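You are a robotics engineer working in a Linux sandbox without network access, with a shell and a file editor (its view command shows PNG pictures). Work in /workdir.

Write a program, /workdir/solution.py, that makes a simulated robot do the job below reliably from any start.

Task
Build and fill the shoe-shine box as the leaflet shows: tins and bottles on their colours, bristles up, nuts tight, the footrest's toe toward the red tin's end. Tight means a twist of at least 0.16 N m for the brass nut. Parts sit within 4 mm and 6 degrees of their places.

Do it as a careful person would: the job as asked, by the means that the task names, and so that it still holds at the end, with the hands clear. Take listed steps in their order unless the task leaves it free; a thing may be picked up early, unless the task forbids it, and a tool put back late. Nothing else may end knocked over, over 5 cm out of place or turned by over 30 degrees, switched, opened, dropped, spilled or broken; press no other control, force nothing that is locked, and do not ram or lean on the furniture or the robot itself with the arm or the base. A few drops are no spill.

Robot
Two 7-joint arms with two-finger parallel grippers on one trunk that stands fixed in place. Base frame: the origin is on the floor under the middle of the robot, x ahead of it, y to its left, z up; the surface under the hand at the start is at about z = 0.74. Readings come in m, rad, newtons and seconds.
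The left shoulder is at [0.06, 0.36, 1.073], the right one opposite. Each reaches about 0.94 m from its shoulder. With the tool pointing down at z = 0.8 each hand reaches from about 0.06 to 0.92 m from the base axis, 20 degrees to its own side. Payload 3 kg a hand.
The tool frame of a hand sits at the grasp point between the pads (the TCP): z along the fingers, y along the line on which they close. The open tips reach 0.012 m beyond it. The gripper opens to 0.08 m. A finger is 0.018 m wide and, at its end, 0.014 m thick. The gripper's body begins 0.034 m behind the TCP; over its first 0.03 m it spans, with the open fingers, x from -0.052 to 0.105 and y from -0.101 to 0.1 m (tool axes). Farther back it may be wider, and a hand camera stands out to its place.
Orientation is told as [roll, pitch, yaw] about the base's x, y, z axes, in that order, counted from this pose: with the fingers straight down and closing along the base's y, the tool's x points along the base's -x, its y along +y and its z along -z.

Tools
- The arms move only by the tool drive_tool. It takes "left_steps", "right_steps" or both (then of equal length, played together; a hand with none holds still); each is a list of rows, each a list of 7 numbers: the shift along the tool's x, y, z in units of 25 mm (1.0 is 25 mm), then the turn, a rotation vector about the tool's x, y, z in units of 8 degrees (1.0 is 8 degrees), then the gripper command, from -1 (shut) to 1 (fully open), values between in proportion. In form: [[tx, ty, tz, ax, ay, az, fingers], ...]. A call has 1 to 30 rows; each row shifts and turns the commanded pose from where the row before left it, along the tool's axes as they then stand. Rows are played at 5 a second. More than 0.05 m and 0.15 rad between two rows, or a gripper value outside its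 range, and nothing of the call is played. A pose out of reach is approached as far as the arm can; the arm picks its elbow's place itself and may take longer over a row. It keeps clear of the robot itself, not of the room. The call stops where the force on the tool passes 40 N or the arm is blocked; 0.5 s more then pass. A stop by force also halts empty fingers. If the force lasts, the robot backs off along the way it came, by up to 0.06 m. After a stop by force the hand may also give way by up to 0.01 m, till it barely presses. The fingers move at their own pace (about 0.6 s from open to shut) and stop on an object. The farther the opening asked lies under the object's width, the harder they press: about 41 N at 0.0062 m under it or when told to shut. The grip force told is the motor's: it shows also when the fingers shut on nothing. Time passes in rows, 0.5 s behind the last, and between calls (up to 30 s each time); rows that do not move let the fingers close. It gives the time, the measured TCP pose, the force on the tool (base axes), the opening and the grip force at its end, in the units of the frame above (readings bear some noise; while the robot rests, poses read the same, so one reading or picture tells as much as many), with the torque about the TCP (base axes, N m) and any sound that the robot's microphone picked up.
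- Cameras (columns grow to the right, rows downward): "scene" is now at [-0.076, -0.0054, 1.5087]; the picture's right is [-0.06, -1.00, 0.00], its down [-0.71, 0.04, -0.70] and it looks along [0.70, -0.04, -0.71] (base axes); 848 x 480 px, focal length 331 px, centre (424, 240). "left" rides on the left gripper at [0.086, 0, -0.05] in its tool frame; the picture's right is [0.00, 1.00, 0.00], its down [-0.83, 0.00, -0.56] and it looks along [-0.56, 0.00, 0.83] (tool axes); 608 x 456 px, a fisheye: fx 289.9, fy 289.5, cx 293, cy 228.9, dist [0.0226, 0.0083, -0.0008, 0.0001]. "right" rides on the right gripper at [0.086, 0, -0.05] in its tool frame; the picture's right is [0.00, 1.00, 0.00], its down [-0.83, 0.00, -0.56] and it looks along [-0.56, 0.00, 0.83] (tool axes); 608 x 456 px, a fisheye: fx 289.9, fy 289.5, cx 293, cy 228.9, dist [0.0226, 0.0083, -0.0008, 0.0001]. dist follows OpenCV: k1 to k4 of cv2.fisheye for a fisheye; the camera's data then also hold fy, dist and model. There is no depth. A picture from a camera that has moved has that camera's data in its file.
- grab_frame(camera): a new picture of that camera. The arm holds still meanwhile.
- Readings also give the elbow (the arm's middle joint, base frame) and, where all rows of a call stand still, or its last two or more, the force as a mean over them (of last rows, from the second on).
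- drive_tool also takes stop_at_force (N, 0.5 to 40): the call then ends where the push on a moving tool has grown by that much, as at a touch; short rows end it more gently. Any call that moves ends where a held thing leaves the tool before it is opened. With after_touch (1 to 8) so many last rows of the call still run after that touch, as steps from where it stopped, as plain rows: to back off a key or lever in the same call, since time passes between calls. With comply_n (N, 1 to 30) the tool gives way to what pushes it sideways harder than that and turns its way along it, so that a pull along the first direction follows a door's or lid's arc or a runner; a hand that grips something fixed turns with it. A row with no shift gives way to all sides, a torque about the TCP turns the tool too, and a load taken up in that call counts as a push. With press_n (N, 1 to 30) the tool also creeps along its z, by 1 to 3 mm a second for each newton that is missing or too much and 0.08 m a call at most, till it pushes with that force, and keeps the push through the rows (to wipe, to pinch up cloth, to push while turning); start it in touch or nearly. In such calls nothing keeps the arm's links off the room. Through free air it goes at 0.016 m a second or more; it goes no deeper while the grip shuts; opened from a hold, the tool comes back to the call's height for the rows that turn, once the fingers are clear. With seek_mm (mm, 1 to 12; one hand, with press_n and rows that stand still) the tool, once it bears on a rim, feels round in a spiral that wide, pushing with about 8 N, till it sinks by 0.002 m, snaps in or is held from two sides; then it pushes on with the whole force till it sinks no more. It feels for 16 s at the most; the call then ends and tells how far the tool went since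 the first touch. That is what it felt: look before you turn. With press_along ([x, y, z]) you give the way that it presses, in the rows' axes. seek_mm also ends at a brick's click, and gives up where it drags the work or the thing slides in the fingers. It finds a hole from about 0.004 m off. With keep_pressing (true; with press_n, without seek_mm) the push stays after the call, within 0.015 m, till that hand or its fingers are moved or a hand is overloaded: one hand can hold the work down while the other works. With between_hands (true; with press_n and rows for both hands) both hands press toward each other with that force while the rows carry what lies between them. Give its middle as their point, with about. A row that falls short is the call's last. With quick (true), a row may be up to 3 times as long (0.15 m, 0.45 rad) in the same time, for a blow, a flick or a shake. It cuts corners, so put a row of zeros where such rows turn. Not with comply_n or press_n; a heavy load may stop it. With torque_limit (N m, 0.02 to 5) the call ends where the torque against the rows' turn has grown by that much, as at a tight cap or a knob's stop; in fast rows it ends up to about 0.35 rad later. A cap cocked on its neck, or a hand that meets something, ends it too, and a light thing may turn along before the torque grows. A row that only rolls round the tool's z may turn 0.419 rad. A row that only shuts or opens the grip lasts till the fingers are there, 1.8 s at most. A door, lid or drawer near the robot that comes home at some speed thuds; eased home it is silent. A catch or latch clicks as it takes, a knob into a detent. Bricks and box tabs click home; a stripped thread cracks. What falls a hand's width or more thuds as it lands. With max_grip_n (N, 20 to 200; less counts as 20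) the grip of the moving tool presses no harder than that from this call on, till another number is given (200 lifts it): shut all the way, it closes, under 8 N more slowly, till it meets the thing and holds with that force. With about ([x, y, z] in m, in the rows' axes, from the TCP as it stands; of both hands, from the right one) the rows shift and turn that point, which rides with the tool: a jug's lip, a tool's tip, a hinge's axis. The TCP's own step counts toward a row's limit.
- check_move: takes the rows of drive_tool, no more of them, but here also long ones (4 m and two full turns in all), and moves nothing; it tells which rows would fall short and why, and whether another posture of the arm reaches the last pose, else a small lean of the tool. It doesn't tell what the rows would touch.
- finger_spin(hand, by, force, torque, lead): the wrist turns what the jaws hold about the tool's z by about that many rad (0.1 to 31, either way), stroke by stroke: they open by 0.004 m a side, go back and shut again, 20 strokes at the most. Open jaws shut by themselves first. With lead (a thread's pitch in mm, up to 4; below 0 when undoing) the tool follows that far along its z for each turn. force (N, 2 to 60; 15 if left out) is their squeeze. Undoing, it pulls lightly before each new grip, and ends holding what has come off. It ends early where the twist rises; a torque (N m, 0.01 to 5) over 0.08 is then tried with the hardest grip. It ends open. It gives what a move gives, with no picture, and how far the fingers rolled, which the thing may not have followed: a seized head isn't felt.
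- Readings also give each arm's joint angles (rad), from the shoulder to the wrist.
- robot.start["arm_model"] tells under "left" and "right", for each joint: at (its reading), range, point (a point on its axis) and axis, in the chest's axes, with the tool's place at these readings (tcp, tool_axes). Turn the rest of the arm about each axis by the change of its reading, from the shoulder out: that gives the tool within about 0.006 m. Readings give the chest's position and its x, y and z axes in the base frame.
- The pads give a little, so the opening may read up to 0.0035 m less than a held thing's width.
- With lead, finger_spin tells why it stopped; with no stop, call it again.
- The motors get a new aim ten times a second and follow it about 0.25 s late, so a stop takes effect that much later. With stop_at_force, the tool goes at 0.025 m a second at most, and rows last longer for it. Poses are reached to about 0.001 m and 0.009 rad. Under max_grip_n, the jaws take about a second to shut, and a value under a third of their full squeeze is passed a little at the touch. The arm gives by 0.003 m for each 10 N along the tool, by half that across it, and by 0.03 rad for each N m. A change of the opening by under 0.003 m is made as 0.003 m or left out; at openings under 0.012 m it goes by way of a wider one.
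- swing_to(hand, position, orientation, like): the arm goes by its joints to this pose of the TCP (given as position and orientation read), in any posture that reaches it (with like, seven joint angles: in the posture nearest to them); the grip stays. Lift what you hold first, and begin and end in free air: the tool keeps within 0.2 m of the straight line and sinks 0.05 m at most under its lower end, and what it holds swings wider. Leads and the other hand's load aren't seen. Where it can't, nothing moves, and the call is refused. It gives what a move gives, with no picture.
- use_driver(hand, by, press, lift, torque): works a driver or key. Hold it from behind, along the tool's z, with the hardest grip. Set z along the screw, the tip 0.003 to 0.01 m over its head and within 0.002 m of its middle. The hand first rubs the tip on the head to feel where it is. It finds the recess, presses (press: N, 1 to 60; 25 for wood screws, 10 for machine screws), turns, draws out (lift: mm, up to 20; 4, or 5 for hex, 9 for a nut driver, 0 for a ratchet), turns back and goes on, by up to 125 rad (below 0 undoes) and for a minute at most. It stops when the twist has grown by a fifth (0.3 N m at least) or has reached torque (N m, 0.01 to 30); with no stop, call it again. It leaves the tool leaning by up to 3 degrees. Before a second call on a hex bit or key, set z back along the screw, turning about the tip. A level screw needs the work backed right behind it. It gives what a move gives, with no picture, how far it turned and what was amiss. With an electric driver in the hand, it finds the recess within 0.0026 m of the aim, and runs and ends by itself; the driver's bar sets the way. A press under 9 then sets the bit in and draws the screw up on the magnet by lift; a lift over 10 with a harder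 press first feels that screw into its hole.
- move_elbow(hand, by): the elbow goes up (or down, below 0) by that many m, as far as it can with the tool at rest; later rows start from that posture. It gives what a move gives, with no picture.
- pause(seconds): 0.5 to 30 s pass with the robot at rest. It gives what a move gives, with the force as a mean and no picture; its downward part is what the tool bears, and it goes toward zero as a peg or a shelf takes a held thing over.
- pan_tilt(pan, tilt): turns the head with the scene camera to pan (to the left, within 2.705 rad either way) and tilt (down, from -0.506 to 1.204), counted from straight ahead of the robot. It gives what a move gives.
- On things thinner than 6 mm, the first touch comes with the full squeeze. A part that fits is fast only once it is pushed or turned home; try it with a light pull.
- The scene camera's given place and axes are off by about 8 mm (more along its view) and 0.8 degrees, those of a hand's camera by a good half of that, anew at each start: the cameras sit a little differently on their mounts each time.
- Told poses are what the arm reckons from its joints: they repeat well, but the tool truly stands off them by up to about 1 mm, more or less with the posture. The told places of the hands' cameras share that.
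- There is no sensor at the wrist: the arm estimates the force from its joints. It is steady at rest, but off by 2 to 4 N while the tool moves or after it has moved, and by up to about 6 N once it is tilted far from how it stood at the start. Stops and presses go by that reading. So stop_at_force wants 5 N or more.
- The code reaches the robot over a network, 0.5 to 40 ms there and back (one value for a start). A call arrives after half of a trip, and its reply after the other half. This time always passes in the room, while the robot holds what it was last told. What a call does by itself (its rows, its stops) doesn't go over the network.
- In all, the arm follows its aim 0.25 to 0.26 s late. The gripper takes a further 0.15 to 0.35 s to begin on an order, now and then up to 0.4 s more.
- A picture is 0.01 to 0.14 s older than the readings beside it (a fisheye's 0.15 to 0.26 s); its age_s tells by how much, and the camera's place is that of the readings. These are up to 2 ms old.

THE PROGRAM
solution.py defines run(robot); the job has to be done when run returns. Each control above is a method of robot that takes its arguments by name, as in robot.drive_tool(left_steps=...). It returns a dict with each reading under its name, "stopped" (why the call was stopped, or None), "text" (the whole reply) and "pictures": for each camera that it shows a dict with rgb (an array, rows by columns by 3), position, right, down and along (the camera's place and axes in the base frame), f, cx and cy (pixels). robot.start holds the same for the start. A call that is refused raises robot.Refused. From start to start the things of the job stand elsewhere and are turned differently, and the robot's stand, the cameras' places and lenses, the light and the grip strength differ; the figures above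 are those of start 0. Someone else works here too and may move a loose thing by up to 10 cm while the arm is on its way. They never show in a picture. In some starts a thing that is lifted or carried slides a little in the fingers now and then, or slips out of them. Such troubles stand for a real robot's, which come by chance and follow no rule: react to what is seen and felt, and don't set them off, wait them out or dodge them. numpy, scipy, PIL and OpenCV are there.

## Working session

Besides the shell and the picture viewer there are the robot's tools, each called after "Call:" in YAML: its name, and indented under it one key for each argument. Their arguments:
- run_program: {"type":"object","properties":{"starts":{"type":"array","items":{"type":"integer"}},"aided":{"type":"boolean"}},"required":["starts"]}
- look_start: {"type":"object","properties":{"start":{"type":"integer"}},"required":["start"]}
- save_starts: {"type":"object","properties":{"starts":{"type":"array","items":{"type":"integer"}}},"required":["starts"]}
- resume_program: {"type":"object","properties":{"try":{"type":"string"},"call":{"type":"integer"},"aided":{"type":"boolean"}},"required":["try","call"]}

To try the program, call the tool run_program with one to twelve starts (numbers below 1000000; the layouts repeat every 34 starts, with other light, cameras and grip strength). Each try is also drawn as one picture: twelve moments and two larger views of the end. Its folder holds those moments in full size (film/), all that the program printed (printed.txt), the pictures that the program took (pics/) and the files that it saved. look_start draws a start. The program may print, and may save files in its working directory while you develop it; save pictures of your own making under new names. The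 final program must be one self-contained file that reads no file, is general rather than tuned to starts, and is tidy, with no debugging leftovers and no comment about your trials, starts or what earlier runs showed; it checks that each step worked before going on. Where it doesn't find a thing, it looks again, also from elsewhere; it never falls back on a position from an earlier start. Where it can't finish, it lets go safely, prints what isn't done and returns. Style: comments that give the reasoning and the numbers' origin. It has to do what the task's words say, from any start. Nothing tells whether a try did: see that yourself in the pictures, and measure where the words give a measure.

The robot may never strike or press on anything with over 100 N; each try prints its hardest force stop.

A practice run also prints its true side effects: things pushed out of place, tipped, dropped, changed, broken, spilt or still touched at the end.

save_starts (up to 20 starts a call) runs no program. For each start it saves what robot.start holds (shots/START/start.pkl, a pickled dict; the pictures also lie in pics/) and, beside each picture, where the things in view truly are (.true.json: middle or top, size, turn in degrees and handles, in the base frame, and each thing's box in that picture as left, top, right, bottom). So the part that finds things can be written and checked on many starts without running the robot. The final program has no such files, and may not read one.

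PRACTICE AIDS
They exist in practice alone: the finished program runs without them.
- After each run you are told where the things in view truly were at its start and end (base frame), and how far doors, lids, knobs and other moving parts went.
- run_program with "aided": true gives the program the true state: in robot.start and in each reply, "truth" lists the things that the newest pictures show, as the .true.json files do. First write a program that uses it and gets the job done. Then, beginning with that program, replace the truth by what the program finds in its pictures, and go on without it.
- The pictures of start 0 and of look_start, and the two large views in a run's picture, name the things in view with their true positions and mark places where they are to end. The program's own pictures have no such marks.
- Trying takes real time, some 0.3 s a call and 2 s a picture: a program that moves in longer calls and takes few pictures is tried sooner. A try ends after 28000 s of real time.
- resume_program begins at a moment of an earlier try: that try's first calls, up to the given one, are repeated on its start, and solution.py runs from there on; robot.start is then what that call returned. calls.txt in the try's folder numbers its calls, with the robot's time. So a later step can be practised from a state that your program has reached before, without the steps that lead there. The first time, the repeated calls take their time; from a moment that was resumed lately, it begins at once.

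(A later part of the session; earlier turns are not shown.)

```bash
cd /workdir/dev; cat src/65_places.py src/40_world.py; cat x3.py; cat build.sh
```

```text
# ---------------------------------------------------------------------------
# The leaflet's steps
# ---------------------------------------------------------------------------


class Place:
    """Where a part belongs. mouth is the height over its seat at which the part first meets its holder."""

    def __init__(self, kind, x, y, z, yaw, mouth):
        self.kind, self.mouth = kind, mouth * MM
        self.seat = shift(x * MM, y * MM, z * MM) @ turn(z=yaw * DEG)
        self.tries = 0
        self.tight = False

    def filler(self, scene):
        return next((thing for thing in scene.things if thing.place is self), None)

    def is_done(self, scene):
        return self.filler(scene) is not None and (self.tight or self.kind != 'nut')

    def goal(self, scene):
        """The part's pose there. Boards have about 1 mm of play, so what goes on them follows them as they stand."""
        nominal = scene.base.pose @ self.seat
        placed = [t for t in scene.things if t.place]
        studs = [carry(t.pose, (0, 0, STUD_TOP * MM)) for t in placed if t.kind == 'end board']
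        bridges = [t.pose for t in placed if t.kind == 'bridge']
        if self.kind == 'bridge' and len(studs) == 2:
            middle, along = np.mean(studs, 0), studs[0] - studs[1]
        elif self.kind == 'nut' and len(studs) == 2:
            middle, along = min(studs, key=lambda stud: np.linalg.norm(stud - nominal[:3, 3])), nominal[:3, 0]
        elif self.kind == 'footrest' and bridges:
            middle, along = bridges[0][:3, 3], bridges[0][:3, 0]
        else:
            return nominal
        return frame((*middle[:2], nominal[2, 3]), (0, 0, heading(along * np.sign(along @ nominal[:3, 0]))))

    def holds(self, scene, thing):
        """Whether a part sits here. The holders keep a seated part within 3 mm; the job allows 4 mm and 6 degrees."""
        off = inverse(self.goal(scene)) @ thing.pose
        if self.kind == 'nut' and not self.tight:
            # A nut is in place as soon as it is on its stud, however far up.
            off[2, 3] -= np.clip(off[2, 3], 0, self.mouth - 4 * MM)
        skew = tilt(off) if is_round(self.kind) else min(apart(off @ like, np.eye(4))[1] for like in SYMMETRIES[self.kind])
        return np.linalg.norm(off[:3, 3]) < 3.8 * MM and skew < 5 * DEG


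def leaflet_steps():
    """The places, step by step. Within a step the order is free; the far side comes first, while it is easy to reach."""

    def seats(*kinds):
        return [Place(kind, *SEATS[kind], 0, 90, FRAME_HEIGHT) for kind in kinds]

    deck = END_HEIGHT + BRIDGE_HEIGHT
    return [seats('red tin', 'brown tin', 'black tin'),
            seats('brush', 'dauber', 'blue bottle', 'white bottle'),
            [Place('divider', 0, 0, 0, 90, FORK_HEIGHT)],
            [Place('side board', x, 0, 0, 90, POST_HEIGHT) for x in (76, -76)],
            [Place('end board', 0, y, 0, 0, POST_HEIGHT) for y in (-STUD_Y, STUD_Y)],
            [Place('bridge', 0, 0, END_HEIGHT, 90, STUD_TOP - END_HEIGHT)],
            [Place('nut', 0, y, deck, 0, STUD_TOP - deck) for y in (-STUD_Y, STUD_Y)],
            # The toe points to the red tin's end.
            [Place('footrest', 0, 0, deck, 90 * np.sign(SEATS['red tin'][1]), PEG_LENGTH)]]


def choose_leg(arms, scene, places):
    """The next carry toward filling one of these places: (place, thing, leg)."""
    loose = [t for t in scene.things if not t.place and t.pose is not None]

    def parts(place):
        # Of two like parts, one that has fallen across the place has to go first.
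        like, column = [t for t in loose if t.kind == place.kind], bounding_block(SHAPES[place.kind]) + [0, 0, 0, 0, 0, HIGH]
        return [t for t in like if block_distance(carry(inverse(place.goal(scene)) @ t.pose, t.shape.points), column) < 5 * MM] or like

    def to_place(place, thing, *without):
        return plan_carry(arms, scene.obstacles(*without), thing, place, place.goal(scene))

    def to_open_ground(thing, *without, **options):
        return None if is_level(thing.pose) else plan_aside(arms, scene.obstacles(thing, *without), thing, **options)

    for place in places:
        # One that has fallen goes before one that still stands, which would hem it in.
        if plans := [(t, leg) for t in parts(place) if (leg := to_place(place, t, t))]:
            return place, *min(plans, key=lambda plan: plan[1].cost + 4 * (plan[1].place is None) - 20 * plan[0].dropped)
    # A part that lies askew is moved to open ground. Failing that, one or two loose neighbours that bar the hand are.
    wanted = [(place, thing) for place in places for thing in parts(place)]
    for place, thing in wanted:
        if leg := to_open_ground(thing, suits=lambda pose: to_place(place, Thing(thing.kind, pose), thing)):
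            return place, thing, leg
    for count, (place, thing) in itertools.product((1, 2), wanted):
        near = [t for t in sorted(loose, key=lambda t: np.linalg.norm(t.centre - thing.centre)) if t is not thing
                and np.linalg.norm(t.centre - [thing.centre, place.goal(scene)[:3, 3]], axis=1).min() < t.shape.radius + 0.13]
        for others in itertools.combinations(near, count):
            if to_place(place, thing, thing, *others) or to_open_ground(thing, *others):
                for other in others:
                    if leg := plan_aside(arms, scene.obstacles(other), other):
                        return place, other, leg
    for place, thing in wanted:
        if is_plank(thing.kind) and (leg := plan_drag(arms, scene.obstacles(thing), thing)):
            return place, thing, leg
    return places[0], None, None
# ---------------------------------------------------------------------------
# What stands where
# ---------------------------------------------------------------------------

BOARD_Z, TABLE_Z = -14 * MM, -26 * MM   # the work board that the kit lies on, and the table
WORK_BOARD = Shape(block(-205, 134, -440, 440, -26, -14, 'beech'))
LEAFLET = Shape(Solid(oblong(0, 186, -210, 210), oblong(145, 148, -210, 210), 0, 265, 'white'))

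# The racks are part of the work board. Each is given by the pose of the part that stands in it.
ALONG_Y = turn(z=90 * DEG)
RACKS = [(kind, shift(x * MM, y * MM, z * MM) @ ALONG_Y) for kind, x, y, z in (
    ('divider', -165, 300, -14), ('side board', -115, 300, -14), ('side board', -65, 300, -14),
    ('end board', 5, 255, -14), ('end board', 90, 355, -14), ('bridge', -160, 0, -4))]
SOCKETS = shift(0, -340 * MM, 0) @ turn(z=-90 * DEG)
FITTINGS = Shape(
    *[block(x - 10, x + 10, y + end * reach - 7, y + end * reach + 7, -14, 2) for end in (-1, 1) for x, y, reach in
      ((-165, 300, 97), (-115, 300, 97), (-65, 300, 97), (5, 255, 50), (90, 355, 50))],
    *[block(-186, -134, end * 80 - 5, end * 80 + 5, -14, 4) for end in (-1, 1)],
    *[rod(8.5, -14, 0, None, 0, y) for y in (-310, -370)],
    *[rod(4, -14, -2, None, -165, y) for y in (-345, -400)])
BIN = Shape(block(20, 260, 470, 660, -26, 110))


def ground(points):
    """The height of the base, the work board or the table under each point."""
    x, y = points[..., 0], points[..., 1]
    on_base = (abs(x) < BASE.high[0]) & (abs(y) < BASE.high[1])
    on_board = (x > WORK_BOARD.low[0]) & (x < WORK_BOARD.high[0]) & (abs(y) < WORK_BOARD.high[1])
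    return np.where(on_base, 0.0, np.where(on_board, BOARD_Z, TABLE_Z))


def rested(shape, pose):
    """The pose, raised if it sinks into the ground."""
    corners = carry(pose, shape.corners)
    return shift(z=max(0.0, (ground(corners) - corners[:, 2]).max())) @ pose


class Thing:
    """A part or a fixture. pose is None while it is lost; place is where it sits in the box, once it does."""

    def __init__(self, kind, pose=None, shape=None):
        self.kind, self.pose, self.place = kind, pose, None
        self.shape = shape or SHAPES[kind]
        self.last_seen = self.last_place = None
        self.clear = True      # it looked as it should when it was found
        self.sure = False      # confirmed from close by and from several sides
        self.dropped = False   # it may have fallen, and so may lie any way up
        # Once in its place it is not doubted. A tin cannot topple out of its ring, and hardly shows in the box's shade.
        self.trusted = 'tin' in kind

    @property
    def centre(self):
        return carry(self.pose, self.shape.centre)

    def lose(self, dropped=False):
        self.last_seen, self.last_place, self.dropped = self.centre, self.place, self.dropped or dropped
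        self.pose, self.place, self.sure = None, None, False


class Obstacles:
    """Points on everything that stands above the ground, and the tool poses at which something went wrong before."""

    def __init__(self, things, failures):
        self.failures = failures
        points = np.vstack([carry(t.pose, t.shape.points) for t in things if t.pose is not None] +
                           [WORK_BOARD.edges[:, :3]])
        # The flat tops of base and board are left to ground(), which is exact and quicker.
        flat = (abs(points[:, 2] - ground(points)) < MM) & (abs(ground(points + 6 * MM) - ground(points - 6 * MM)) < MM)
        points = points[~flat & (points[:, 2] > TABLE_Z)]
        # Sorted along y, those near a pose are quickly picked out.
        self.points = np.asfortranarray(points[np.argsort(points[:, 1])])

    def clearance(self, pose, blocks, enough=12 * MM, standing=False):
        """The least distance, up to enough, between these blocks at a pose and anything else (but the ground, if they stand on it)."""
        corners = carry(pose, blocks[:, CORNERS])
        least = enough if standing else min(enough, (corners[..., 2] - ground(corners)).min())
        low, high = corners.min((0, 1)) - enough, corners.max((0, 1)) + enough
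        near = self.points[slice(*np.searchsorted(self.points[:, 1], (low[1], high[1])))]
        near = near[(near[:, 0] > low[0]) & (near[:, 0] < high[0]) & (near[:, 2] > low[2]) & (near[:, 2] < high[2])]
        return min(least, block_distance(carry(inverse(pose), near), blocks))


CORNERS = np.array([(x, y, z) for x in (0, 1) for y in (2, 3) for z in (4, 5)])


def block_distance(points, blocks):
    if len(points) == 0:
        return np.inf
    outside = [np.maximum(blocks[:, 2 * k, None] - points[:, k], points[:, k] - blocks[:, 2 * k + 1, None]) for k in range(3)]
    return np.maximum(np.maximum(outside[0], outside[1]), outside[2]).min()


def blocks_apart(one, other, pose):
    """The least gap between two sets of blocks, the other at this pose in the axes of the one."""

    def gaps(fixed, moved, pose):
        corners = carry(pose, moved[:, CORNERS])
        return np.maximum(fixed[:, None, ::2] - corners.max(1), corners.min(1) - fixed[:, None, 1::2]).max(-1)

    return np.maximum(gaps(one, other, pose), gaps(other, one, inverse(pose)).T).min()


def padded_hand(opening):
    """The hand's blocks in metres. Parts far from the fingers stray more when the hand is a little turned."""
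    pads = np.array([0.5] * 6 + [3, 3, 4, 4, 8, 12])
    return (hand_blocks(opening) + pads[:, None] * (-1, 1, -1, 1, -1, 1)) * MM


def bounding_block(shape):
    return np.stack([shape.low, shape.high], 1).reshape(1, 6)
import pickle,time,traceback
np.set_printoptions(suppress=True,precision=1,linewidth=200)
NAMES={'small black polish tin':'black tin','small brown polish tin':'brown tin','small red polish tin':'red tin','white lotion bottle':'white bottle','blue lotion bottle':'blue bottle','round dauber':'dauber','buffing brush':'brush','bridge board':'bridge','cast footrest':'footrest','brass nut':'nut','pale divider':'divider','side board':'side board','end board':'end board'}
MAXT,MAXTROUBLE=4000,25
class Enough(BaseException): pass
D=dict(trouble=0,depth=0,t=0,n=0,calls=0,truth=None,job=None,tag='')
def log(*a):
    with open('log.txt','a') as f: print('%4d %6.1f'%(D['calls'],D['t']),' '*D['depth'],*a,file=f)
def ps(T): return '-' if T is None else '%s t%.1f y%.1f'%(T[:3,3]*1000,tilt(T)/DEG,heading(T[:2,0])/DEG)
def brief(a):
    if isinstance(a,Thing): return a.kind
    if isinstance(a,Place): return 'P:'+a.kind
    if isinstance(a,Arm): return a.side
    if isinstance(a,Leg): return '%s c%.1f g%s l%.0f %s'%(a.arm.side,a.cost,a.grasp.pose[:3,3]*1000,np.arctan2(-a.grasp.pose[0,2],-a.grasp.pose[2,2])/DEG,'place' if a.place else 'via '+ps(a.goal))
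    if isinstance(a,np.ndarray): return ps(a) if a.shape==(4,4) else str(a*1000)
    if isinstance(a,list): return '[%s]'%','.join(brief(b) for b in a) if a and not isinstance(a[0],View) else ''
    if isinstance(a,float): return '%.4f'%a
    return '' if isinstance(a,Grasp) else str(a)
def wrap(cls,name,ret=False):
    f=getattr(cls,name)
    def g(self,*a,**k):
        log(name,*[brief(b) for b in a]); D['trouble']+=name in('free','hunt'); D['depth']+=1; D['tag']=name
        try: r=f(self,*a,**k)
        except Trouble as e: log('TROUBLE',name,str(e)[:300]); raise
        finally: D['depth']-=1
        if ret: log(' ->',brief(r))
        return r
    setattr(cls,name,g)
for n in 'review hunt carry set_down spin tighten free hand_over put_back'.split(): wrap(Job,n)
for n in 'lower'.split(): wrap(Job,n,True)
def terr(th):
    j=D['job']
    if not D['truth'] or th.pose is None or 'B' not in D: return ''
    c=[(carry(inverse(D['B']),t['centre']),t) for t in D['truth'] if NAMES.get(t['name'])==th.kind]
    if not c: return 'unseen'
    q,t=min(c,key=lambda e:np.linalg.norm(e[0]-th.centre)); return 'err%s T%s Y%s'%((th.centre-q)*1000,t.get('tilt'),t.get('yaw'))
class Spy:
    def __init__(s,r): s.r=r; s.start=r.start; s.Refused=r.Refused
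    def __getattr__(s,name):
        def g(**k):
            r=getattr(s.r,name)(**k); D['calls']+=1; D['t']=r.get('time',D['t'])
            if D['t']>MAXT or D['trouble']>MAXTROUBLE: raise Enough()
            if name=='grab_frame' and r.get('truth'):
                D['truth']=r['truth']; c=[t for t in r['truth'] if t['name']=='bridge board']
                if c and 'B' not in D: D['B']=shift(c[0]['centre'][0]+.16,c[0]['centre'][1],.766)
            if name=='move_elbow': log('elbow',k['hand'])
            elif r.get('stopped') or r.get('heard') or name=='finger_spin' or 'seek_mm' in k or any('out of reach' in a for a in r):
                h='left' if 'left_steps' in k or k.get('hand')=='left' else 'right'
                log('  *',name,{a:b for a,b in k.items() if not a.endswith('steps')},{a:b for a,b in r.items() if not a.startswith(('left_','right_','chest','truth','pictures','text','head','time'))},r.get(h+'_wrist_force'),r.get(h+'_finger_gap'))
            return r
        return g
_look=Arm.look
def look(a,*near):
    v=_look(a,*near); D['n']+=1; sc=D['job'].scene
    ok,jpg=cv2.imencode('.png',v.rgb.astype(np.uint8))
    pickle.dump(dict(view={k:w for k,w in v.__dict__.items() if k not in('smooth','slopes','in_front','rgb')}|dict(mount=v.mount.copy()),png=jpg,tool=a.pose,gap=a.gap,things=[(t.kind,t.pose,bool(t.place)) for t in sc.things],base=sc.base.pose,leaflet=sc.leaflet.pose,hold=a.hold if a.load else None,load=a.load and sc.things.index(a.load),truth=D['truth'],B=D.get('B'),box=a.box),open('v_%03d.pkl'%D['n'],'wb'))
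    log('look',D['n'],a.side,'gap %.1f'%(a.gap*1000),'q7 %.0f'%(a.read('joint angles')[6]/DEG),'model %.0f bend %.0f'%(a.sign*a.posture(a.pose)[1]/DEG,a.posture(a.pose)[2]/DEG),'q56',np.round(np.array(a.read('joint angles'))[4:6]/DEG),'elb',(a.elbow-a.balls(a.pose)[-1])*1000//1,'miss %.1f %.1f'%(apart(a.pose,a.aim)[0]*1000,apart(a.pose,a.aim)[1]/DEG)); return v
Arm.look=look
_refit=Scene.refit
def refit(s,th,views,wide=False):
    old=th.pose; r=_refit(s,th,views,wide)
    log('refit',th.kind,'P' if th.place else '','None' if r is None else '%.2f d%s a%.1f'%(r,(th.centre-carry(old,th.shape.centre))*1000,apart(old,th.pose)[1]/DEG),terr(th) if r else ''); return r
Scene.refit=refit
_track=Scene.base_in
def track(s,views):
    r=_track(s,views); log('base',*(['-'] if r is None else [r[:3,3]*1000,rotation_vector(r)/DEG*10])); return r
Scene.base_in=track
_search=Scene.search
def search(s,things,views,region):
    t0=time.time(); _search(s,things,views,region)
    for t in things: log('found',t.kind,ps(t.pose),'' if t.pose is None else '%.2f'%likeness(views,t.shape,t.pose,s.others(t))[0],terr(t))
    if things: log('search took %.0f'%(time.time()-t0),'leaflet',ps(s.leaflet.pose))
Scene.search=search
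_hold=Scene.fit_held
def hold(s,th,tool,gap,views):
    P=th.pose; e=terr(th); r=_hold(s,th,tool,gap,views); d=inverse(tool)@th.pose@inverse(P)@tool
    log('hold',th.kind,'%d %.2f'%(len(views),r),d[:3,3]*1000,rotation_vector(d)/DEG,'before',e.split('T')[0],'after',terr(th)); return r
Scene.fit_held=hold
_side=side_view
def side_view(a,sc,m):
    t0=time.time(); w=_side(a,sc,m); log('side','%.1fs'%(time.time()-t0),ps(w)); return w
wrap(Arm,'unwind')
_travel=Job.travel
def travel(j,a,g):
    r=_travel(j,a,g)
    if not r: log('NOTRAVEL',a.side,ps(g),ps(a.pose),np.round(np.array(a.read('joint angles'))/DEG))
    return r
Job.travel=travel
_cal=Job.calibrate_arm
def cal(j,a,g):
    r=_cal(j,a,g); log('calibrated',a.side,a.box[:3,3]*1000,a.mount[:3,3]*1000,a.gain*100); return r
Job.calibrate_arm=cal
_init=Job.__init__
def init(j,robot):
    D['job']=j; _init(j,Spy(robot))
Job.__init__=init
_run=run
def run(robot):
    try: _run(robot)
    except Enough: log('ENOUGH'); print('cut short')
    except Exception: log(traceback.format_exc()); raise
    sc=D['job'].scene; log('END',[(p.kind,p.tries) for p in sc.places if p.tries>1],[p.kind for p in sc.places if not p.is_done(sc)])
#!/bin/bash
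# build.sh [extra files appended]
cd /workdir/dev
python3 - "$@" <<'PY'
import sys,glob
parts=[open(f).read().strip('\n') for f in sorted(glob.glob('src/[0-8]*.py'))+sys.argv[1:]]
open('/workdir/solution.py','w').write('\n\n\n'.join(parts)+'\n')
PY
python3 -m py_compile /workdir/solution.py; wc -l /workdir/solution.py
```

```bash
cd /workdir; ls runs | tail -30; sed -n 345,375p runs/032_start34027/calls.txt | cut -c1-330; ls runs/032_start34027/pics | awk -F_ '$1>340 && $1<410' | grep png; cat runs/032_start34027/printed.txt
```

```text
030_start124
030_start127
030_start129
030_start132
030_start135
031_start136
031_start137
031_start139
031_start140
031_start141
031_start144
031_start147
031_start148
031_start149
031_start150
031_start151
031_start152
032_start34018
032_start34019
032_start34021
032_start34022
032_start34023
032_start34024
032_start34026
032_start34027
032_start34028
032_start34029
032_start34031
032_start34032
033_start34061
345 714.6 s drive_tool
346 716.1 s drive_tool
347 717.5 s drive_tool
348 719.2 s drive_tool
349 720.2 s pause
350 720.2 s grab_frame
351 721.5 s pause
352 721.5 s grab_frame
353 725.0 s drive_tool
354 726.8 s drive_tool
355 728.1 s drive_tool
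356 728.8 s drive_tool
357 729.8 s pause
358 729.8 s grab_frame
359 731.2 s pause
360 731.2 s grab_frame
361 736.2 s drive_tool
362 739.9 s drive_tool
363 744.2 s drive_tool
364 745.3 s pause
365 745.3 s grab_frame
366 747.2 s drive_tool
367 748.5 s drive_tool
368 750.0 s drive_tool
369 752.4 s drive_tool
370 753.7 s drive_tool
371 755.4 s drive_tool
372 759.5 s drive_tool
373 763.2 s drive_tool
374 767.4 s drive_tool
375 771.3 s drive_tool
343_right.png
348_right.png
357_right.png
359_left.png
368_right.png
370_left.png
375_right.png
385_right.png
387_left.png
393_right.png
395_left.png
401_right.png
403_left.png
409_right.png
Trying again: the right arm was stopped: it fell short of its aim.
Trying again: the fingers shut to 0.0 mm on the side board.
Trying again: the hand does not get to where the side board goes.
Trying again: the side board does not go down.
Trying again: the side board does not go down.
Trying again: the side board does not go down.
Not done: blue bottle, end board, end board, bridge, nut, nut, footrest.
```

```bash
cd /workdir/dev; cat src/50_arm.py; cat src/35_base.py; cat lib.py; cat sheet.py
```

```text
# ---------------------------------------------------------------------------
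# The arms. Outside this class every pose is in the box's axes. Each arm has
# its own pose of the box, which takes up that arm's errors of about 1 mm.
# ---------------------------------------------------------------------------

DOWN = np.diag([-1.0, 1.0, -1.0, 1.0])   # the tool at orientation [0, 0, 0]
FULL_OPENING = 80 * MM
STRETCH = 0.713      # shoulder to wrist; the straight arm has 0.719 m
TWIST = 156 * DEG    # the last joint goes 164 degrees either way from its middle
STEEPEST = 62 * DEG  # the most that a hand leans near the table; farther, its wrist comes down on things
BALLS = np.array([0.07, 0.115, 0.09, 0.1, 0.11, 0.12, 0.13])   # radii round the fingers, the hand at any twist, the forearm
HIGH = 0.36          # from this height a held end board swings clear of the finished box
ELBOW_UP = [0.0, -0.2, 0.0, 2.3, 0.0, 1.0, 0.0]   # joint angles of a hand that points down before its shoulder
SHORT = 'it fell short of its aim'


class Trouble(Exception):
    """A step did not go as planned. The job looks again and tries anew."""


def across(v, axis):
    return v - axis * np.sum(v * axis, -1, keepdims=True)


class Arm:
    def __init__(self, robot, side):
        self.robot, self.side, self.sign = robot, side, 1 if side == 'left' else -1
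        self.other = None
        self.reading = robot.start
        self.box = np.eye(4)
        self.mount, self.gain = np.eye(4), 1.0
        self.told_aim = self.told
        self.opening = FULL_OPENING
        self.load = self.hold = None   # the thing in the fingers, and its pose in the tool's axes

    def read(self, name):
        return self.reading[f'{self.side}_{name}']

    @property
    def told(self):
        return frame(self.read('position'), Rotation.from_euler('xyz', self.read('orientation')).as_rotvec()) @ DOWN

    @property
    def pose(self):
        return inverse(self.box) @ self.told

    @property
    def aim(self):
        return inverse(self.box) @ self.told_aim

    @property
    def gap(self):
        return self.read('finger_gap')

    @property
    def downward(self):
        """Straight down, in the tool's axes."""
        return [float(v) for v in -self.pose[2, :3]]

    @property
    def shoulder(self):
        return carry(inverse(self.box), (0.06, 0.36 * self.sign, 1.073))

    @property
    def elbow(self):
        return carry(inverse(self.box), self.read('elbow'))

    @property
    def park(self):
        """High on the arm's own side, out of the other arm's way and of the head camera's view."""
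        return inverse(self.box) @ shift(0.4, 0.52 * self.sign, 1.08) @ DOWN

    @property
    def is_parked(self):
        return apart(self.pose, self.park)[0] < 20 * MM

    @property
    def twist(self):
        """The last joint's turn: 0 with the camera toward the arm. Its range has its middle at 45 degrees toward the other arm."""
        return self.sign * self.read('joint angles')[6]

    def posture(self, poses):
        """For tool poses, with the elbow up: the distance from shoulder to wrist, the twist, and the wrist's bend.

        By the arm's model the wrist lies 0.207 m behind the TCP and 0.088 m beside the tool's axis. Upper arm and
        forearm are 0.327 and 0.393 m long, and the forearm's axis dips 12 degrees more than the line between its ends.
        """
        x, z = poses[..., :3, 0], poses[..., :3, 2]
        out = poses[..., :3, 3] - 0.207 * z - self.shoulder
        wrist = out - 0.088 * unit(across(out, z))
        stretch = np.linalg.norm(wrist, axis=-1, keepdims=True)
        dip = (np.arccos(np.clip((stretch ** 2 + 0.393 ** 2 - 0.327 ** 2) / (2 * 0.393 * stretch), -1, 1))
               + 12 * DEG - np.arcsin(wrist[..., 2:] / stretch))
        level = unit(across(wrist, UP))
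        bend = np.arcsin(np.sum(z * (-level * np.sin(dip) - UP * np.cos(dip)), -1))
        # When the tool leans sideways, the elbow takes about a third of that on itself and the wrist the rest.
        side = across(0.7 * (level * np.cos(dip) - UP * np.sin(dip)) + 0.3 * unit(out), z)
        twist = np.arctan2(np.sum(np.cross(side, x) * z, -1), -np.sum(side * x, -1))
        middle = -45 * DEG * self.sign
        return stretch[..., 0], middle + wrapped(twist - middle), bend

    def effort(self, poses, steepest=STEEPEST):
        """How awkward tool poses are for this arm; infinite where it cannot take them.

        A wrist that is nearly straight flips over at the least lean to a side, and then hangs at its joints' ends.
        """
        stretch, twist, bend = self.posture(poses)
        off_middle = abs(twist + 45 * DEG * self.sign)
        lean = np.arccos(np.clip(-poses[..., 2, 2], -1, 1))
        effort = ((np.maximum(stretch - 0.67, 0) / 0.03) ** 2 + (off_middle / (135 * DEG)) ** 6 + (lean / (50 * DEG)) ** 2
                  + (np.maximum(25 * DEG - bend, 0) / (17 * DEG)) ** 2)
        possible = (stretch < STRETCH) & (off_middle < TWIST) & (lean < steepest) & (bend > -15 * DEG)
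        # The parked arm has to leave room for a rise from the pose, too.
        possible[possible] = self.room(poses[possible], self.other.park[None]) > 60 * MM
        return np.where(possible, effort, np.inf)

    def balls(self, poses, aside=0.0):
        """For tool poses, the middles of BALLS. The elbow is taken to stand over the middle between shoulder and wrist, or that far aside."""
        tcp, z = poses[..., :3, 3], poses[..., :3, 2]
        wrist = tcp - 0.207 * z
        forearm = (self.shoulder - wrist) / 2 + 0.2 * UP + aside
        return np.stack([tcp - 0.01 * z, tcp - 0.08 * z] + [wrist + share * forearm for share in np.linspace(0, 1, 5)], -2)

    def room(self, poses, other_poses):
        """For each tool pose, the least distance to the other arm at any of its poses, with its elbow as far aside as now."""
        other = self.other
        theirs = other.balls(other_poses, other.elbow - other.balls(other.pose)[-1])
        gaps = np.linalg.norm(self.balls(poses)[:, None, :, None] - theirs[:, None], axis=-1)
        return (gaps - BALLS - BALLS[:, None]).min((1, 2, 3))

    def within_reach(self, pose):
        """The pose, drawn toward the shoulder as far as needed."""
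        for _ in range(4):
            excess = self.posture(pose)[0] - STRETCH
            if excess > 0:
                pose = frame(unit((self.shoulder - pose[:3, 3]) * (1, 1, 0)) * (excess + 0.2 * MM)) @ pose
        return pose

    def row(self, a, b):
        step = inverse(a) @ b
        fingers = np.clip(2 * self.opening / FULL_OPENING - 1, -1, 1)
        return [float(v) for v in (*step[:3, 3] / (25 * MM), *rotation_vector(step) / (8 * DEG), fingers)]

    def call(self, tool, **arguments):
        try:
            self.reading = getattr(self.robot, tool)(**arguments)
        except self.robot.Refused as refusal:
            raise Trouble(f'{tool} was refused: {refusal}') from refusal
        if self.load:
            self.load.pose = self.pose @ self.hold
        return self.reading

    def drive(self, poses, step=35 * MM, swing=7.5 * DEG, **options):
        """Goes through the poses in rows no longer than step and swing. Returns why it stopped, or None."""
        path = [self.told_aim]
        for goal in poses:
            goal = self.box @ goal
            distance, angle = apart(path[-1], goal)
            # What is met on the way down cannot give way, so that way is taken at no more than 75 mm/s.
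            sinking = (path[-1][2, 3] - goal[2, 3]) / (15 * MM)
            count = max(1, int(np.ceil(max(distance / step, angle / swing, sinking) - 1e-6)))
            path += [between(path[-1], goal, (k + 1) / count) for k in range(count)]
        rows = [self.row(a, b) for a, b in zip(path, path[1:])]
        for part in np.array_split(np.arange(len(rows)), int(np.ceil(len(rows) / 30))):
            stopped = self.call('drive_tool', **{f'{self.side}_steps': [rows[k] for k in part]}, **options)['stopped']
            # The robot counts rows on from its own aim, not from where the tool stands. That aim is
            # the path's end as long as the arm followed; otherwise the tool's place is the best guess.
            self.told_aim = path[part[-1] + 1]
            distance, angle = apart(self.told, self.told_aim)
            if stopped or distance > 5 * MM or angle > 2 * DEG:
                self.told_aim = self.told
            if stopped or distance > 12 * MM or angle > 5 * DEG:
                return stopped or SHORT
        return None

    def move(self, poses, **options):
        """A move through free air, which has to arrive."""
        stopped = self.drive(poses, **options)
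        if stopped:
            raise Trouble(f'the {self.side} arm was stopped: {stopped}')

    def raise_elbow(self):
        """The elbow stays wherever leaning moves have left it. It is put back up once it has swung 30 degrees aside."""
        side = carry(turn(z=self.twist), (0.088, 0, -0.207))
        line = unit(carry(self.pose, side) - self.shoulder)
        if unit(across(self.elbow - self.shoulder, line)) @ unit(across(UP, line)) < np.cos(30 * DEG):
            self.call('move_elbow', hand=self.side, by=0.3)

    def twist_to(self, twist):
        """Turns the hand about its own axis, the way round that the last joint has room for."""
        for _ in range(3):
            change = twist - self.twist
            if abs(change) > 10 * DEG:
                self.drive([self.aim @ turn(z=-change * share) for share in (1 / 3, 2 / 3, 1)])

    def unwind(self):
        """Parks the arm from any posture, by its joints."""
        for _ in range(12):
            # With a joint at its end, each call plays only one row.
            if self.pose[2, 3] < HIGH - 12 * MM:
                self.drive([self.within_reach(shift(z=HIGH - self.aim[2, 3]) @ self.aim)], stop_at_force=20)
        over = self.box @ shift(z=HIGH - self.park[2, 3]) @ self.park
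        stopped = self.call('swing_to', hand=self.side, position=over[:3, 3].tolist(), orientation=[0, 0, 0], like=ELBOW_UP)['stopped']
        self.told_aim = self.told
        if stopped:
            raise Trouble(f'the {self.side} arm was stopped: {stopped}')
        self.move([self.park])

    def settle(self, goal, within=0.35 * MM):
        """Brings the tool to a pose more exactly than a plain move does. Returns whether it got near.

        The arm leaves out changes under about 1 mm or half a degree, so it is led off by 3 mm and
        1.5 degrees, toward its shoulder, and comes back in one row, until it lands well.
        """
        off = nudged(goal, np.array([-3, 3 * self.sign, 3]) * MM, np.array([-1.5 * self.sign, -1.5, 1.5]) * DEG)
        for attempt in range(7):
            self.told_aim = between(self.told_aim, self.told, 1 / (1 + attempt) if attempt < 2 else 0.35)
            self.move([off] * 3 + [goal])
            miss = self.pose @ inverse(goal)
            if (np.linalg.norm(self.pose[:2, 3] - goal[:2, 3]) < within
                    and np.linalg.norm(rotation_vector(miss)) < within / 0.1):
                break
        return apart(self.pose, goal)[0] < 3 * MM

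    def grip(self, opening):
        self.opening = float(np.clip(opening, 0, FULL_OPENING))
        self.drive([self.aim] * 2)

    def back_off(self, by=60 * MM):
        """Draws the open fingers off a thing, slowly as long as they are beside it."""
        start = self.aim
        self.move([start @ shift(z=-25 * MM)], step=8 * MM)
        self.move([start @ shift(z=-by)])

    def look(self, *near):
        """A picture from the hand's camera. near names the other arm if its hand may be in the picture."""
        # The picture is up to 0.26 s older than the readings, so the arm has to have stood for that long.
        self.call('pause', seconds=0.5)
        picture = self.robot.grab_frame(camera=self.side)['pictures'][self.side]
        view = View(picture, self.mount, [(hand_shape(round(self.gap / MM)), self.told)], self.gain)
        view.rebase(self.box)
        view.in_front += [(hand_shape(round(arm.gap / MM), True), arm.pose) for arm in near]
        return view
# ---------------------------------------------------------------------------
# Finding the base, and with it the true places of the cameras
# ---------------------------------------------------------------------------


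def level_grid(pose, x_range, y_range, cell):
    """Points on the x-y plane of a pose: rows run along x, columns along y."""
    x, y = np.meshgrid(np.arange(*x_range, cell), np.arange(*y_range, cell), indexing='ij')
    return carry(pose, np.stack([x, y, np.zeros_like(x)], -1))


def match_base(view, guess, reach, yaws, cell):
    """Slides a drawing of the empty base over the view, flattened onto the guessed plane.

    Returns the correlation and the pose at the best match.
    """
    half = np.array([110, 160]) * MM
    plan = level_grid(np.eye(4), (-half[0], half[0]), (-half[1], half[1]), cell)
    drawing = np.tile(BOARD_COLOUR.astype(float), plan.shape[:2] + (1,))
    for solid in BASE.solids:
        if solid.colour:
            drawing[solid.depth(plan + UP * solid.corners[:, 2].max()) > -1e-6] = COLOURS[solid.colour][-3]
    best = (-1.0, guess)
    for yaw in yaws:
        plane = guess @ turn(z=yaw)
        grid = level_grid(plane, *[(-h - reach, h + reach) for h in half], cell)
        flat = tints(sample(view.smooth, view.project(grid)))
        clear = view.clear(grid.reshape(-1, 3)).reshape(grid.shape[:2])
        flat[~clear] = flat[clear].mean(0) if clear.any() else 0
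        _, score, _, (column, row) = cv2.minMaxLoc(cv2.matchTemplate(flat, tints(drawing), cv2.TM_CCOEFF_NORMED))
        best = max(best, (score, plane @ shift(row * cell - reach, column * cell - reach)), key=lambda found: found[0])
    return best


def calibrate(views, guess):
    """Finds the base's pose and corrects the camera's mount, from views at several turns of one hand.

    An error of the mount turns with the hand while the base stays, which tells the two apart.
    Returns the pose and the share of the base's outline that lies on edges.
    """
    mount = views[0].mount
    spreads = np.r_[[20 * MM] * 3, 0.3 * DEG, 0.3 * DEG, 5 * DEG, [5 * MM] * 3, [0.5 * DEG] * 3]

    def placer(view, base):
        # Moving the camera by a step looks like moving the base by the opposite step.
        camera = view.pose
        return lambda x: camera @ inverse(frame(x[6:9], x[9:12])) @ inverse(camera) @ nudged(base, x[:3], x[3:6])

    # First each view by itself, then the numbers that put the discs where most views showed them.
    marks = np.array([[x * MM, y * MM, 0] for x, y in SEATS.values()])
    alone = []
    for view in views:
        _, rough = match_base(view, guess, 50 * MM, np.array([-4, 0, 4]) * DEG, 2 * MM)
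        pose, support = fitted([view], BASE, rough, (4, 4, 5, 1, 1, 1), wide=True)
        if support > 0.25:
            alone.append((view, placer(view, guess), view.project(carry(pose, marks))))
    if len(alone) < 3:
        return guess, 0.0
    x = spreads * least_squares(
        lambda x: np.concatenate([x] + [(view.project(carry(place(x * spreads), marks)) - pixels).ravel()
                                        for view, place, pixels in alone]), np.zeros(12), loss='soft_l1').x
    base = nudged(guess, x[:3], x[3:6])
    mount[:] = mount @ frame(x[6:9], x[9:12])
    x, support = fit([(view, BASE, placer(view, base)) for view in views], spreads / 3)
    mount[:] = mount @ frame(x[6:9], x[9:12])
    return nudged(base, x[:3], x[3:6]), support
import glob, os, pickle, sys, time
for _f in sorted(glob.glob('/workdir/dev/src/[0-8]*.py')):
    exec(compile(open(_f).read(), _f, 'exec'))
from vis0 import load, sheet
from explib import rot_of
np.set_printoptions(suppress=True, linewidth=200, precision=3)
def overlay(view, items, zoom=3, crop=None, others=(), gamma=0.7, size=None):
    pts=[Sighting(view,s,T,others,3) for s,T in items]
    allp=np.vstack([p.pixels for p in pts])
    if crop is None:
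        if len(allp)==0: return np.zeros((10,10,3),np.uint8)
        lo=allp.min(0)-12; hi=allp.max(0)+12
    else: lo,hi=np.array(crop[:2],float),np.array(crop[2:],float)
    if size:
        c=(lo+hi)/2; zoom=min(size[0]/(hi-lo)[0],size[1]/(hi-lo)[1]); lo=c-np.array(size)/zoom/2; hi=c+np.array(size)/zoom/2
    w,h=np.round((hi-lo)*zoom).astype(int)
    A=np.array([[zoom,0,-lo[0]*zoom],[0,zoom,-lo[1]*zoom]])
    im=cv2.warpAffine(view.rgb,A,(int(w),int(h)),flags=cv2.INTER_CUBIC)
    im=(255*(np.clip(im,0,255)/255)**gamma).astype(np.uint8)
    for p in pts:
        for q,s in zip(p.pixels,p.silhouette):
            cv2.circle(im,tuple(np.round((q-lo)*zoom*16).astype(int).tolist()),20,(0,255,0) if s else (0,255,255),-1,cv2.LINE_AA,4)
    return im
def d6(d): return frame(d[:3],d[3:6])

def shapefit(build, par, free, obs, blur=(2,1.5,1.1,0.8,0.7,0.7), psd=2.0, verbose=True, maxpts=None):
    """obs: list of dict(view, key, T, others); blocks: obs with the same key share a pose nudge (sd given), same mkey share a mount nudge"""
    global spread, SKIN_STEP, circle
    sp0, ss0, ci0 = spread, SKIN_STEP, circle
    SKIN_STEP=1.0
    rec=[]
    def sp_rec(a,b,step):
        o=sp0(a,b,step); rec.append(len(o)); return o
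    def ci_rec(r,x=0.,y=0.):
        o=ci0(r,x,y); rec.append(len(o)); return o
    def sp_play(a,b,step):
        n=next(it); return a+(b-a)*((np.arange(n)+.5)/n)[:,None]
    def ci_play(r,x=0.,y=0.):
        n=next(it); an=np.arange(n)*2*np.pi/n; return np.c_[np.cos(an),np.sin(an)]*r*(1+(np.pi/n)**2/3)+(x,y)
    par=dict(par); p0=dict(par)
    keys={}
    for o in obs:
        for k in ('key','mkey'):
            if o.get(k) is not None: keys.setdefault(o[k],len(keys))
    nf=len(free); N=nf+6*len(keys); acc=np.zeros(N); sd=np.full(N,float(psd))
    for o in obs:
        if o.get('key') is not None: i=nf+6*keys[o['key']]; sd[i:i+6]=o['sd']
        if o.get('mkey') is not None: i=nf+6*keys[o['mkey']]; sd[i:i+6]=o['msd']
    for near in blur:
        rec.clear(); spread,circle=sp_rec,ci_rec; S=build(**par); D=[]
        for k in free:
            it=iter(rec); spread,circle=sp_play,ci_play
            D.append((build(**{**par,k:par[k]+0.01}).edges[:,:3]-S.edges[:,:3])/0.01)
        spread,circle=sp0,ci0
        look={}
        for i,e in enumerate(S.edges): look[e[:3].tobytes()]=i
        Js=[];O=[];C=[];W=[]
        for o in obs:
            v=o['view']; s=Sighting(v,S,o['T'],o.get('others',()),round(2.5*near+1))
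            if len(s.points)==0: continue
            idx=np.array([look[p.tobytes()] for p in s.points]); L=inverse(v.pose)@o['T']
            J=np.zeros((len(idx),N),np.float32)
            for j in range(nf): J[:,j]=np.sum((v.pixels(carry(L,s.points+D[j][idx]*0.01))-s.pixels)*s.normals,1)/0.01
            for j,e in enumerate(np.eye(6)*1e-5):
                if o.get('key') is not None: J[:,nf+6*keys[o['key']]+j]=s.moved(inverse(v.pose)@nudged(o['T'],e[:3],e[3:]))/1e-5
                if o.get('mkey') is not None: J[:,nf+6*keys[o['mkey']]+j]=s.moved(inverse(d6(e))@L)/1e-5
            Js.append(J*sd.astype(np.float32));O.append(s.offsets);C.append(s.clarity);W.append(s.weights)
        import scipy.sparse as sps
        J=sps.vstack([sps.csr_matrix(j) for j in Js]).astype(float).tocsr();O=np.vstack(O);C=np.vstack(C);W=np.concatenate(W); ch=np.zeros(N)
        for _ in range(15):
            m=O-(J@ch)[:,None]; pull=C*np.exp(-.5*(m/near)**2); pull*=(W/(pull.sum(1)+.25))[:,None]
            A=(J.T@J.multiply((pull.sum(1)/(4*near**2))[:,None])).toarray()+np.eye(N)
            ch=np.linalg.solve(A,J.T@(pull*O).sum(1)/(4*near**2)-acc)
        acc+=ch; d=ch*sd
        for j,k in enumerate(free): par[k]+=d[j]
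        done=set()
        for o in obs:
            if o.get('key') is not None and id(o['T']) not in done:
                done.add(id(o['T'])); e=d[nf+6*keys[o['key']]:][:6]; o['T'][:]=nudged(o['T'],e[:3],e[3:])
            if o.get('mkey') is not None and id(o['view'].mount) not in done:
                done.add(id(o['view'].mount)); o['view'].mount[:]=o['view'].mount@d6(d[nf+6*keys[o['mkey']]:][:6])
    err=np.sqrt(np.diag(np.linalg.inv(A)))*sd
    SKIN_STEP=ss0
    if verbose:
        print('support',np.average((C*np.exp(-.5*m**2)).max(1),weights=W).round(3),' '.join(f'{k}={par[k]:.2f}({err[j]:.2f})' for j,k in enumerate(free)))
    return par
def toolpose(d,h): 
    T=np.eye(4); T[:3,:3]=rot_of(d['reading'][h+'_orientation']); T[:3,3]=d['reading'][h+'_position']; return T
def crude_hand(d,h):
    g=d['reading'][h+'_finger_gap']*500
    return [(Shape(block(-11,11,g-1,g+18,-12,13),block(-11,11,g+3,g+27,-36,-10),block(-11,11,-g+1,-g-18,-12,13),block(-11,11,-g-3,-g-27,-36,-10),block(-24,24,-103,103,-105,-32)),toolpose(d,h))]
RUNS=['007_start6','007_start12']+['009_start%d'%i for i in (0,7,10,17,18,23,24,25)]+['010_start%d'%i for i in (2,9,16,22,30,33)]
def truth(run):
    from lay import things
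    return things(int(run.split('start')[1])%34)
def truebase(run):
    c=[t for t in truth(run) if t['name']=='bridge board'][0]['centre']; return shift(c[0]+.16,c[1],.766)
def getview(run,name,M):
    d=load(run,name); h='left' if name[0] in 'lr' and not name.startswith('right') else 'right'
    v=View(d['pic'],M,crude_hand(d,h)); v.tool=toolpose(d,h); v.gap=d['reading'][h+'_finger_gap']; return v
NAMES={'small black polish tin':'black tin','small brown polish tin':'brown tin','small red polish tin':'red tin','white lotion bottle':'white bottle','blue lotion bottle':'blue bottle','round dauber':'dauber','buffing brush':'brush','bridge board':'bridge','cast footrest':'footrest','brass nut':'nut','pale divider':'divider','side board':'side board','end board':'end board'}
def calib(run,h='right'): return pickle.load(open('/workdir/dev/cal.pkl','rb'))[run,h]
def tpose(t,run,h='right'):
    B,_=calib(run,h); S=SHAPES[NAMES[t['name']]]
    return B@inverse(truebase(run))@frame(t['centre'],(0,0,t['yaw']*DEG))@frame(-S.centre)
def logged(f):
    d=pickle.load(open(f,'rb')); v=View.__new__(View); v.__dict__.update(d['view'])
    v.rgb=cv2.imdecode(d['png'],1).astype(np.float32); v.__dict__.pop('evidence',None)
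    v.smooth=cv2.GaussianBlur(v.rgb,(0,0),.7); v.slopes=[cv2.Sobel(v.smooth,cv2.CV_32F,*a,scale=1/8) for a in ((1,0),(0,1))]
    v.in_front=[(hand_shape(round(d["gap"]*1000)),d['tool'])]; return v,d
def scene_of(d):
    sc=Scene(); sc.base.pose=d['base']; sc.leaflet.pose=d['leaflet']
    for t,(k,T,p) in zip(sc.things,d['things']): t.pose=T
    sc.take_stock(); return sc
def true_of(d,kind,near):
    c=[(carry(inverse(d['B']),t['centre']),t) for t in d['truth'] or [] if NAMES.get(t['name'])==kind]
    return min(c,key=lambda e:np.linalg.norm(e[0]-near)) if c else (None,None)
def vf(run,n): return '/workdir/runs/%s/v_%03d.pkl'%(run,n)
import sys,glob,json,cv2,numpy as np,re
run,a,b=sys.argv[1],int(sys.argv[2]),int(sys.argv[3]); cols=int(sys.argv[4]) if len(sys.argv)>4 else 6
d='/workdir/runs/'+run
fs=sorted(glob.glob(d+'/pics/*.png'),key=lambda f:int(f.split('/')[-1].split('_')[0]))
fs=[f for f in fs if a<=int(f.split('/')[-1].split('_')[0])<=b]
w=1500//cols; tiles=[]
for f in fs:
    t=cv2.resize(cv2.imread(f),(w,w*3//4),interpolation=cv2.INTER_AREA); cv2.putText(t,f.split('/')[-1][:-4],(3,16),0,0.5,(0,255,255),2); tiles.append(t)
while len(tiles)%cols: tiles.append(tiles[0]*0)
cv2.imwrite('/tmp/sheet.png',np.vstack([np.hstack(tiles[i:i+cols]) for i in range(0,len(tiles),cols)])); print(len(fs))
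```

```bash
cd /workdir/dev; python3 sheet.py 032_start34027 343 403 4; cat ../runs/032_start34027/pics/357_right.json | head -c 2500; sed -n 1,120p src/30_vision.py
```

```text
13
{"position": [0.7269, 0.0708, 0.8513], "right": [0.7172, 0.6969, -0.004], "down": [0.1355, -0.1338, 0.9817], "along": [0.6837, -0.7046, -0.1904], "f": 289.9, "cx": 293.0, "cy": 228.9, "fy": 289.5, "dist": [0.0226, 0.0083, -0.0008, 0.0001], "model": "fisheye", "age_s": 0.201}# ---------------------------------------------------------------------------
# Pictures, and fitting shapes to their edges
# ---------------------------------------------------------------------------

EDGES_KEPT = 5


class View:
    """One picture with its camera. mount is the correction of the camera's told place, gain that of its colours."""

    def __init__(self, picture, mount, in_front=(), gain=1.0):
        self.rgb, self.gain = picture['rgb'].astype(np.float32), gain
        self.told = frame(picture['position'])
        axes = np.stack([picture['right'], picture['down'], picture['along']], 1)
        self.told[:3, :3] = Rotation.from_matrix(axes).as_matrix()
        self.mount, self.in_front = mount, list(in_front)
        self.focal = np.array([picture['f'], picture.get('fy', picture['f'])])
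        self.middle = np.array([picture['cx'], picture['cy']])
        self.fisheye = picture.get('dist')
        self.smooth = cv2.GaussianBlur(self.rgb, (0, 0), 0.7)
        self.slopes = [cv2.Sobel(self.smooth, cv2.CV_32F, *axis, scale=1 / 8) for axis in ((1, 0), (0, 1))]

    @property
    def pose(self):
        return self.told @ self.mount

    def evidence(self):
        return evidence_of(self)

    def rebase(self, axes):
        """Expresses the view in new axes, which are given in the old ones."""
        self.told = inverse(axes) @ self.told
        self.in_front = [(shape, inverse(axes) @ pose) for shape, pose in self.in_front]

    def pixels(self, local):
        """Pixels of points given in the camera's axes."""
        if self.fisheye is None:
            return local[..., :2] / np.maximum(local[..., 2:], 1e-6) * self.focal + self.middle
        radius = np.hypot(local[..., 0], local[..., 1]) + 1e-12
        angle = np.arctan2(radius, local[..., 2])
        k, square = self.fisheye, angle * angle
        bent = angle * (1 + square * (k[0] + square * (k[1] + square * (k[2] + square * k[3]))))
        return local[..., :2] * (bent / radius)[..., None] * self.focal + self.middle

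    def project(self, points):
        return self.pixels(carry(inverse(self.pose), points))

    def rays(self, pixels):
        """The directions in which these pixels of a fisheye look."""
        angles = np.linspace(0, 1.5, 100)
        bent = self.pixels(np.c_[np.sin(angles), 0 * angles, np.cos(angles)])[:, 0]
        flat = (pixels - self.middle) / self.focal
        angle = np.interp(np.linalg.norm(flat, axis=-1), (bent - self.middle[0]) / self.focal[0], angles)[..., None]
        return np.concatenate([unit(flat) * np.sin(angle), np.cos(angle)], -1) @ self.pose[:3, :3].T

    def shows(self, pixels):
        """The fisheye's picture is black beyond 1.1 focal lengths from its middle."""
        rows, columns = self.rgb.shape[:2]
        inside = (pixels >= 3).all(-1) & (pixels[..., 0] < columns - 4) & (pixels[..., 1] < rows - 4)
        if self.fisheye is not None:
            inside &= np.linalg.norm((pixels - self.middle) / self.focal, axis=-1) < 1.07
        return inside

    def clear(self, points, others=()):
        """Which points are in the picture and hidden neither by a hand nor by one of the others."""
        clear = self.shows(self.project(points))
        for (shape, pose), grow in [(o, 2.5 * MM) for o in self.in_front] + [(o, 0.0) for o in others]:
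            back = inverse(pose)
            eye, local = carry(back, self.pose[:3, 3]), carry(back, points[clear])
            clear[clear] = ~shape.hides(local + 1.5 * MM * unit(eye - local), eye, grow)
        return clear

    def edges_across(self, pixels, normals, reach):
        """The clearest edges on a line across each pixel: how far off (px), how clear (0 to 1)."""
        steps = np.arange(-reach - 1, reach + 1.01, 0.5)
        line = pixels[:, None] + normals[:, None] * steps[:, None]
        du, dv = (sample(slope, line) for slope in self.slopes)
        nu, nv = normals[:, None, :1], normals[:, None, 1:]
        across = np.linalg.norm(du * nu + dv * nv, axis=2)
        along = np.linalg.norm(dv * nu - du * nv, axis=2)
        before, here, after = across[:, :-2], across[:, 1:-1], across[:, 2:]
        peak = (here > before) & (here >= after)
        offsets = steps[1:-1] + 0.25 * (after - before) / np.where(peak, 2 * here - before - after, 1) * peak
        # An edge counts by its contrast, so that one in the shade counts too. The grain reaches
        # about 2 grey levels per px; an edge that runs at a slant to the outline is another one.
        brightness = np.linalg.norm(sample(self.smooth, line[:, 1:-1]), axis=2)
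        contrast = np.maximum(here - 1.5 * along[:, 1:-1] - 1.5, 0) * peak / (brightness + 40)
        best = np.argsort(-contrast, axis=1)[:, :EDGES_KEPT]
        contrast = np.take_along_axis(contrast, best, 1)
        return np.take_along_axis(offsets, best, 1), contrast / (contrast + 0.04)


def sample(image, pixels):
    """Bilinear samples at a 2-D array of pixels."""
    return cv2.remap(image, pixels.astype(np.float32), None, cv2.INTER_LINEAR, borderMode=cv2.BORDER_REPLICATE)


def tints(rgb):
    """Brightness and two colour differences as logarithms, so that a colour cast only shifts them."""
    r, g, b = np.moveaxis(np.log(rgb + 15.0), -1, 0)
    return np.stack([g, 2 * (r - g), 2 * (g - b)], -1).astype(np.float32)


class Sighting:
    """The outline that a shape at a pose should show in a view, and the edges found near it."""

    def __init__(self, view, shape, pose, others, reach):
        self.view = view
        local = inverse(view.pose) @ pose
        points, directions, silhouette = shape.outline(inverse(local)[:3, 3])
        pixels = view.pixels(carry(local, points))
        ahead = view.pixels(carry(local, points + 0.5 * MM * directions)) - pixels
        # An edge point stands for as much of the outline as it covers in the picture, 4 px at most.
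        length = np.linalg.norm(ahead, axis=1) * EDGE_STEP / (0.5 * MM)
        keep = view.clear(carry(pose, points), others) & (length > 0.7)
        self.points, self.pixels, self.silhouette = points[keep], pixels[keep], silhouette[keep]
        self.normals = unit(ahead[keep])[:, ::-1] * (1, -1)
        self.weights = np.minimum(length[keep] / 4, 1)
        self.offsets, self.clarity = np.zeros((2, 0, EDGES_KEPT))
```

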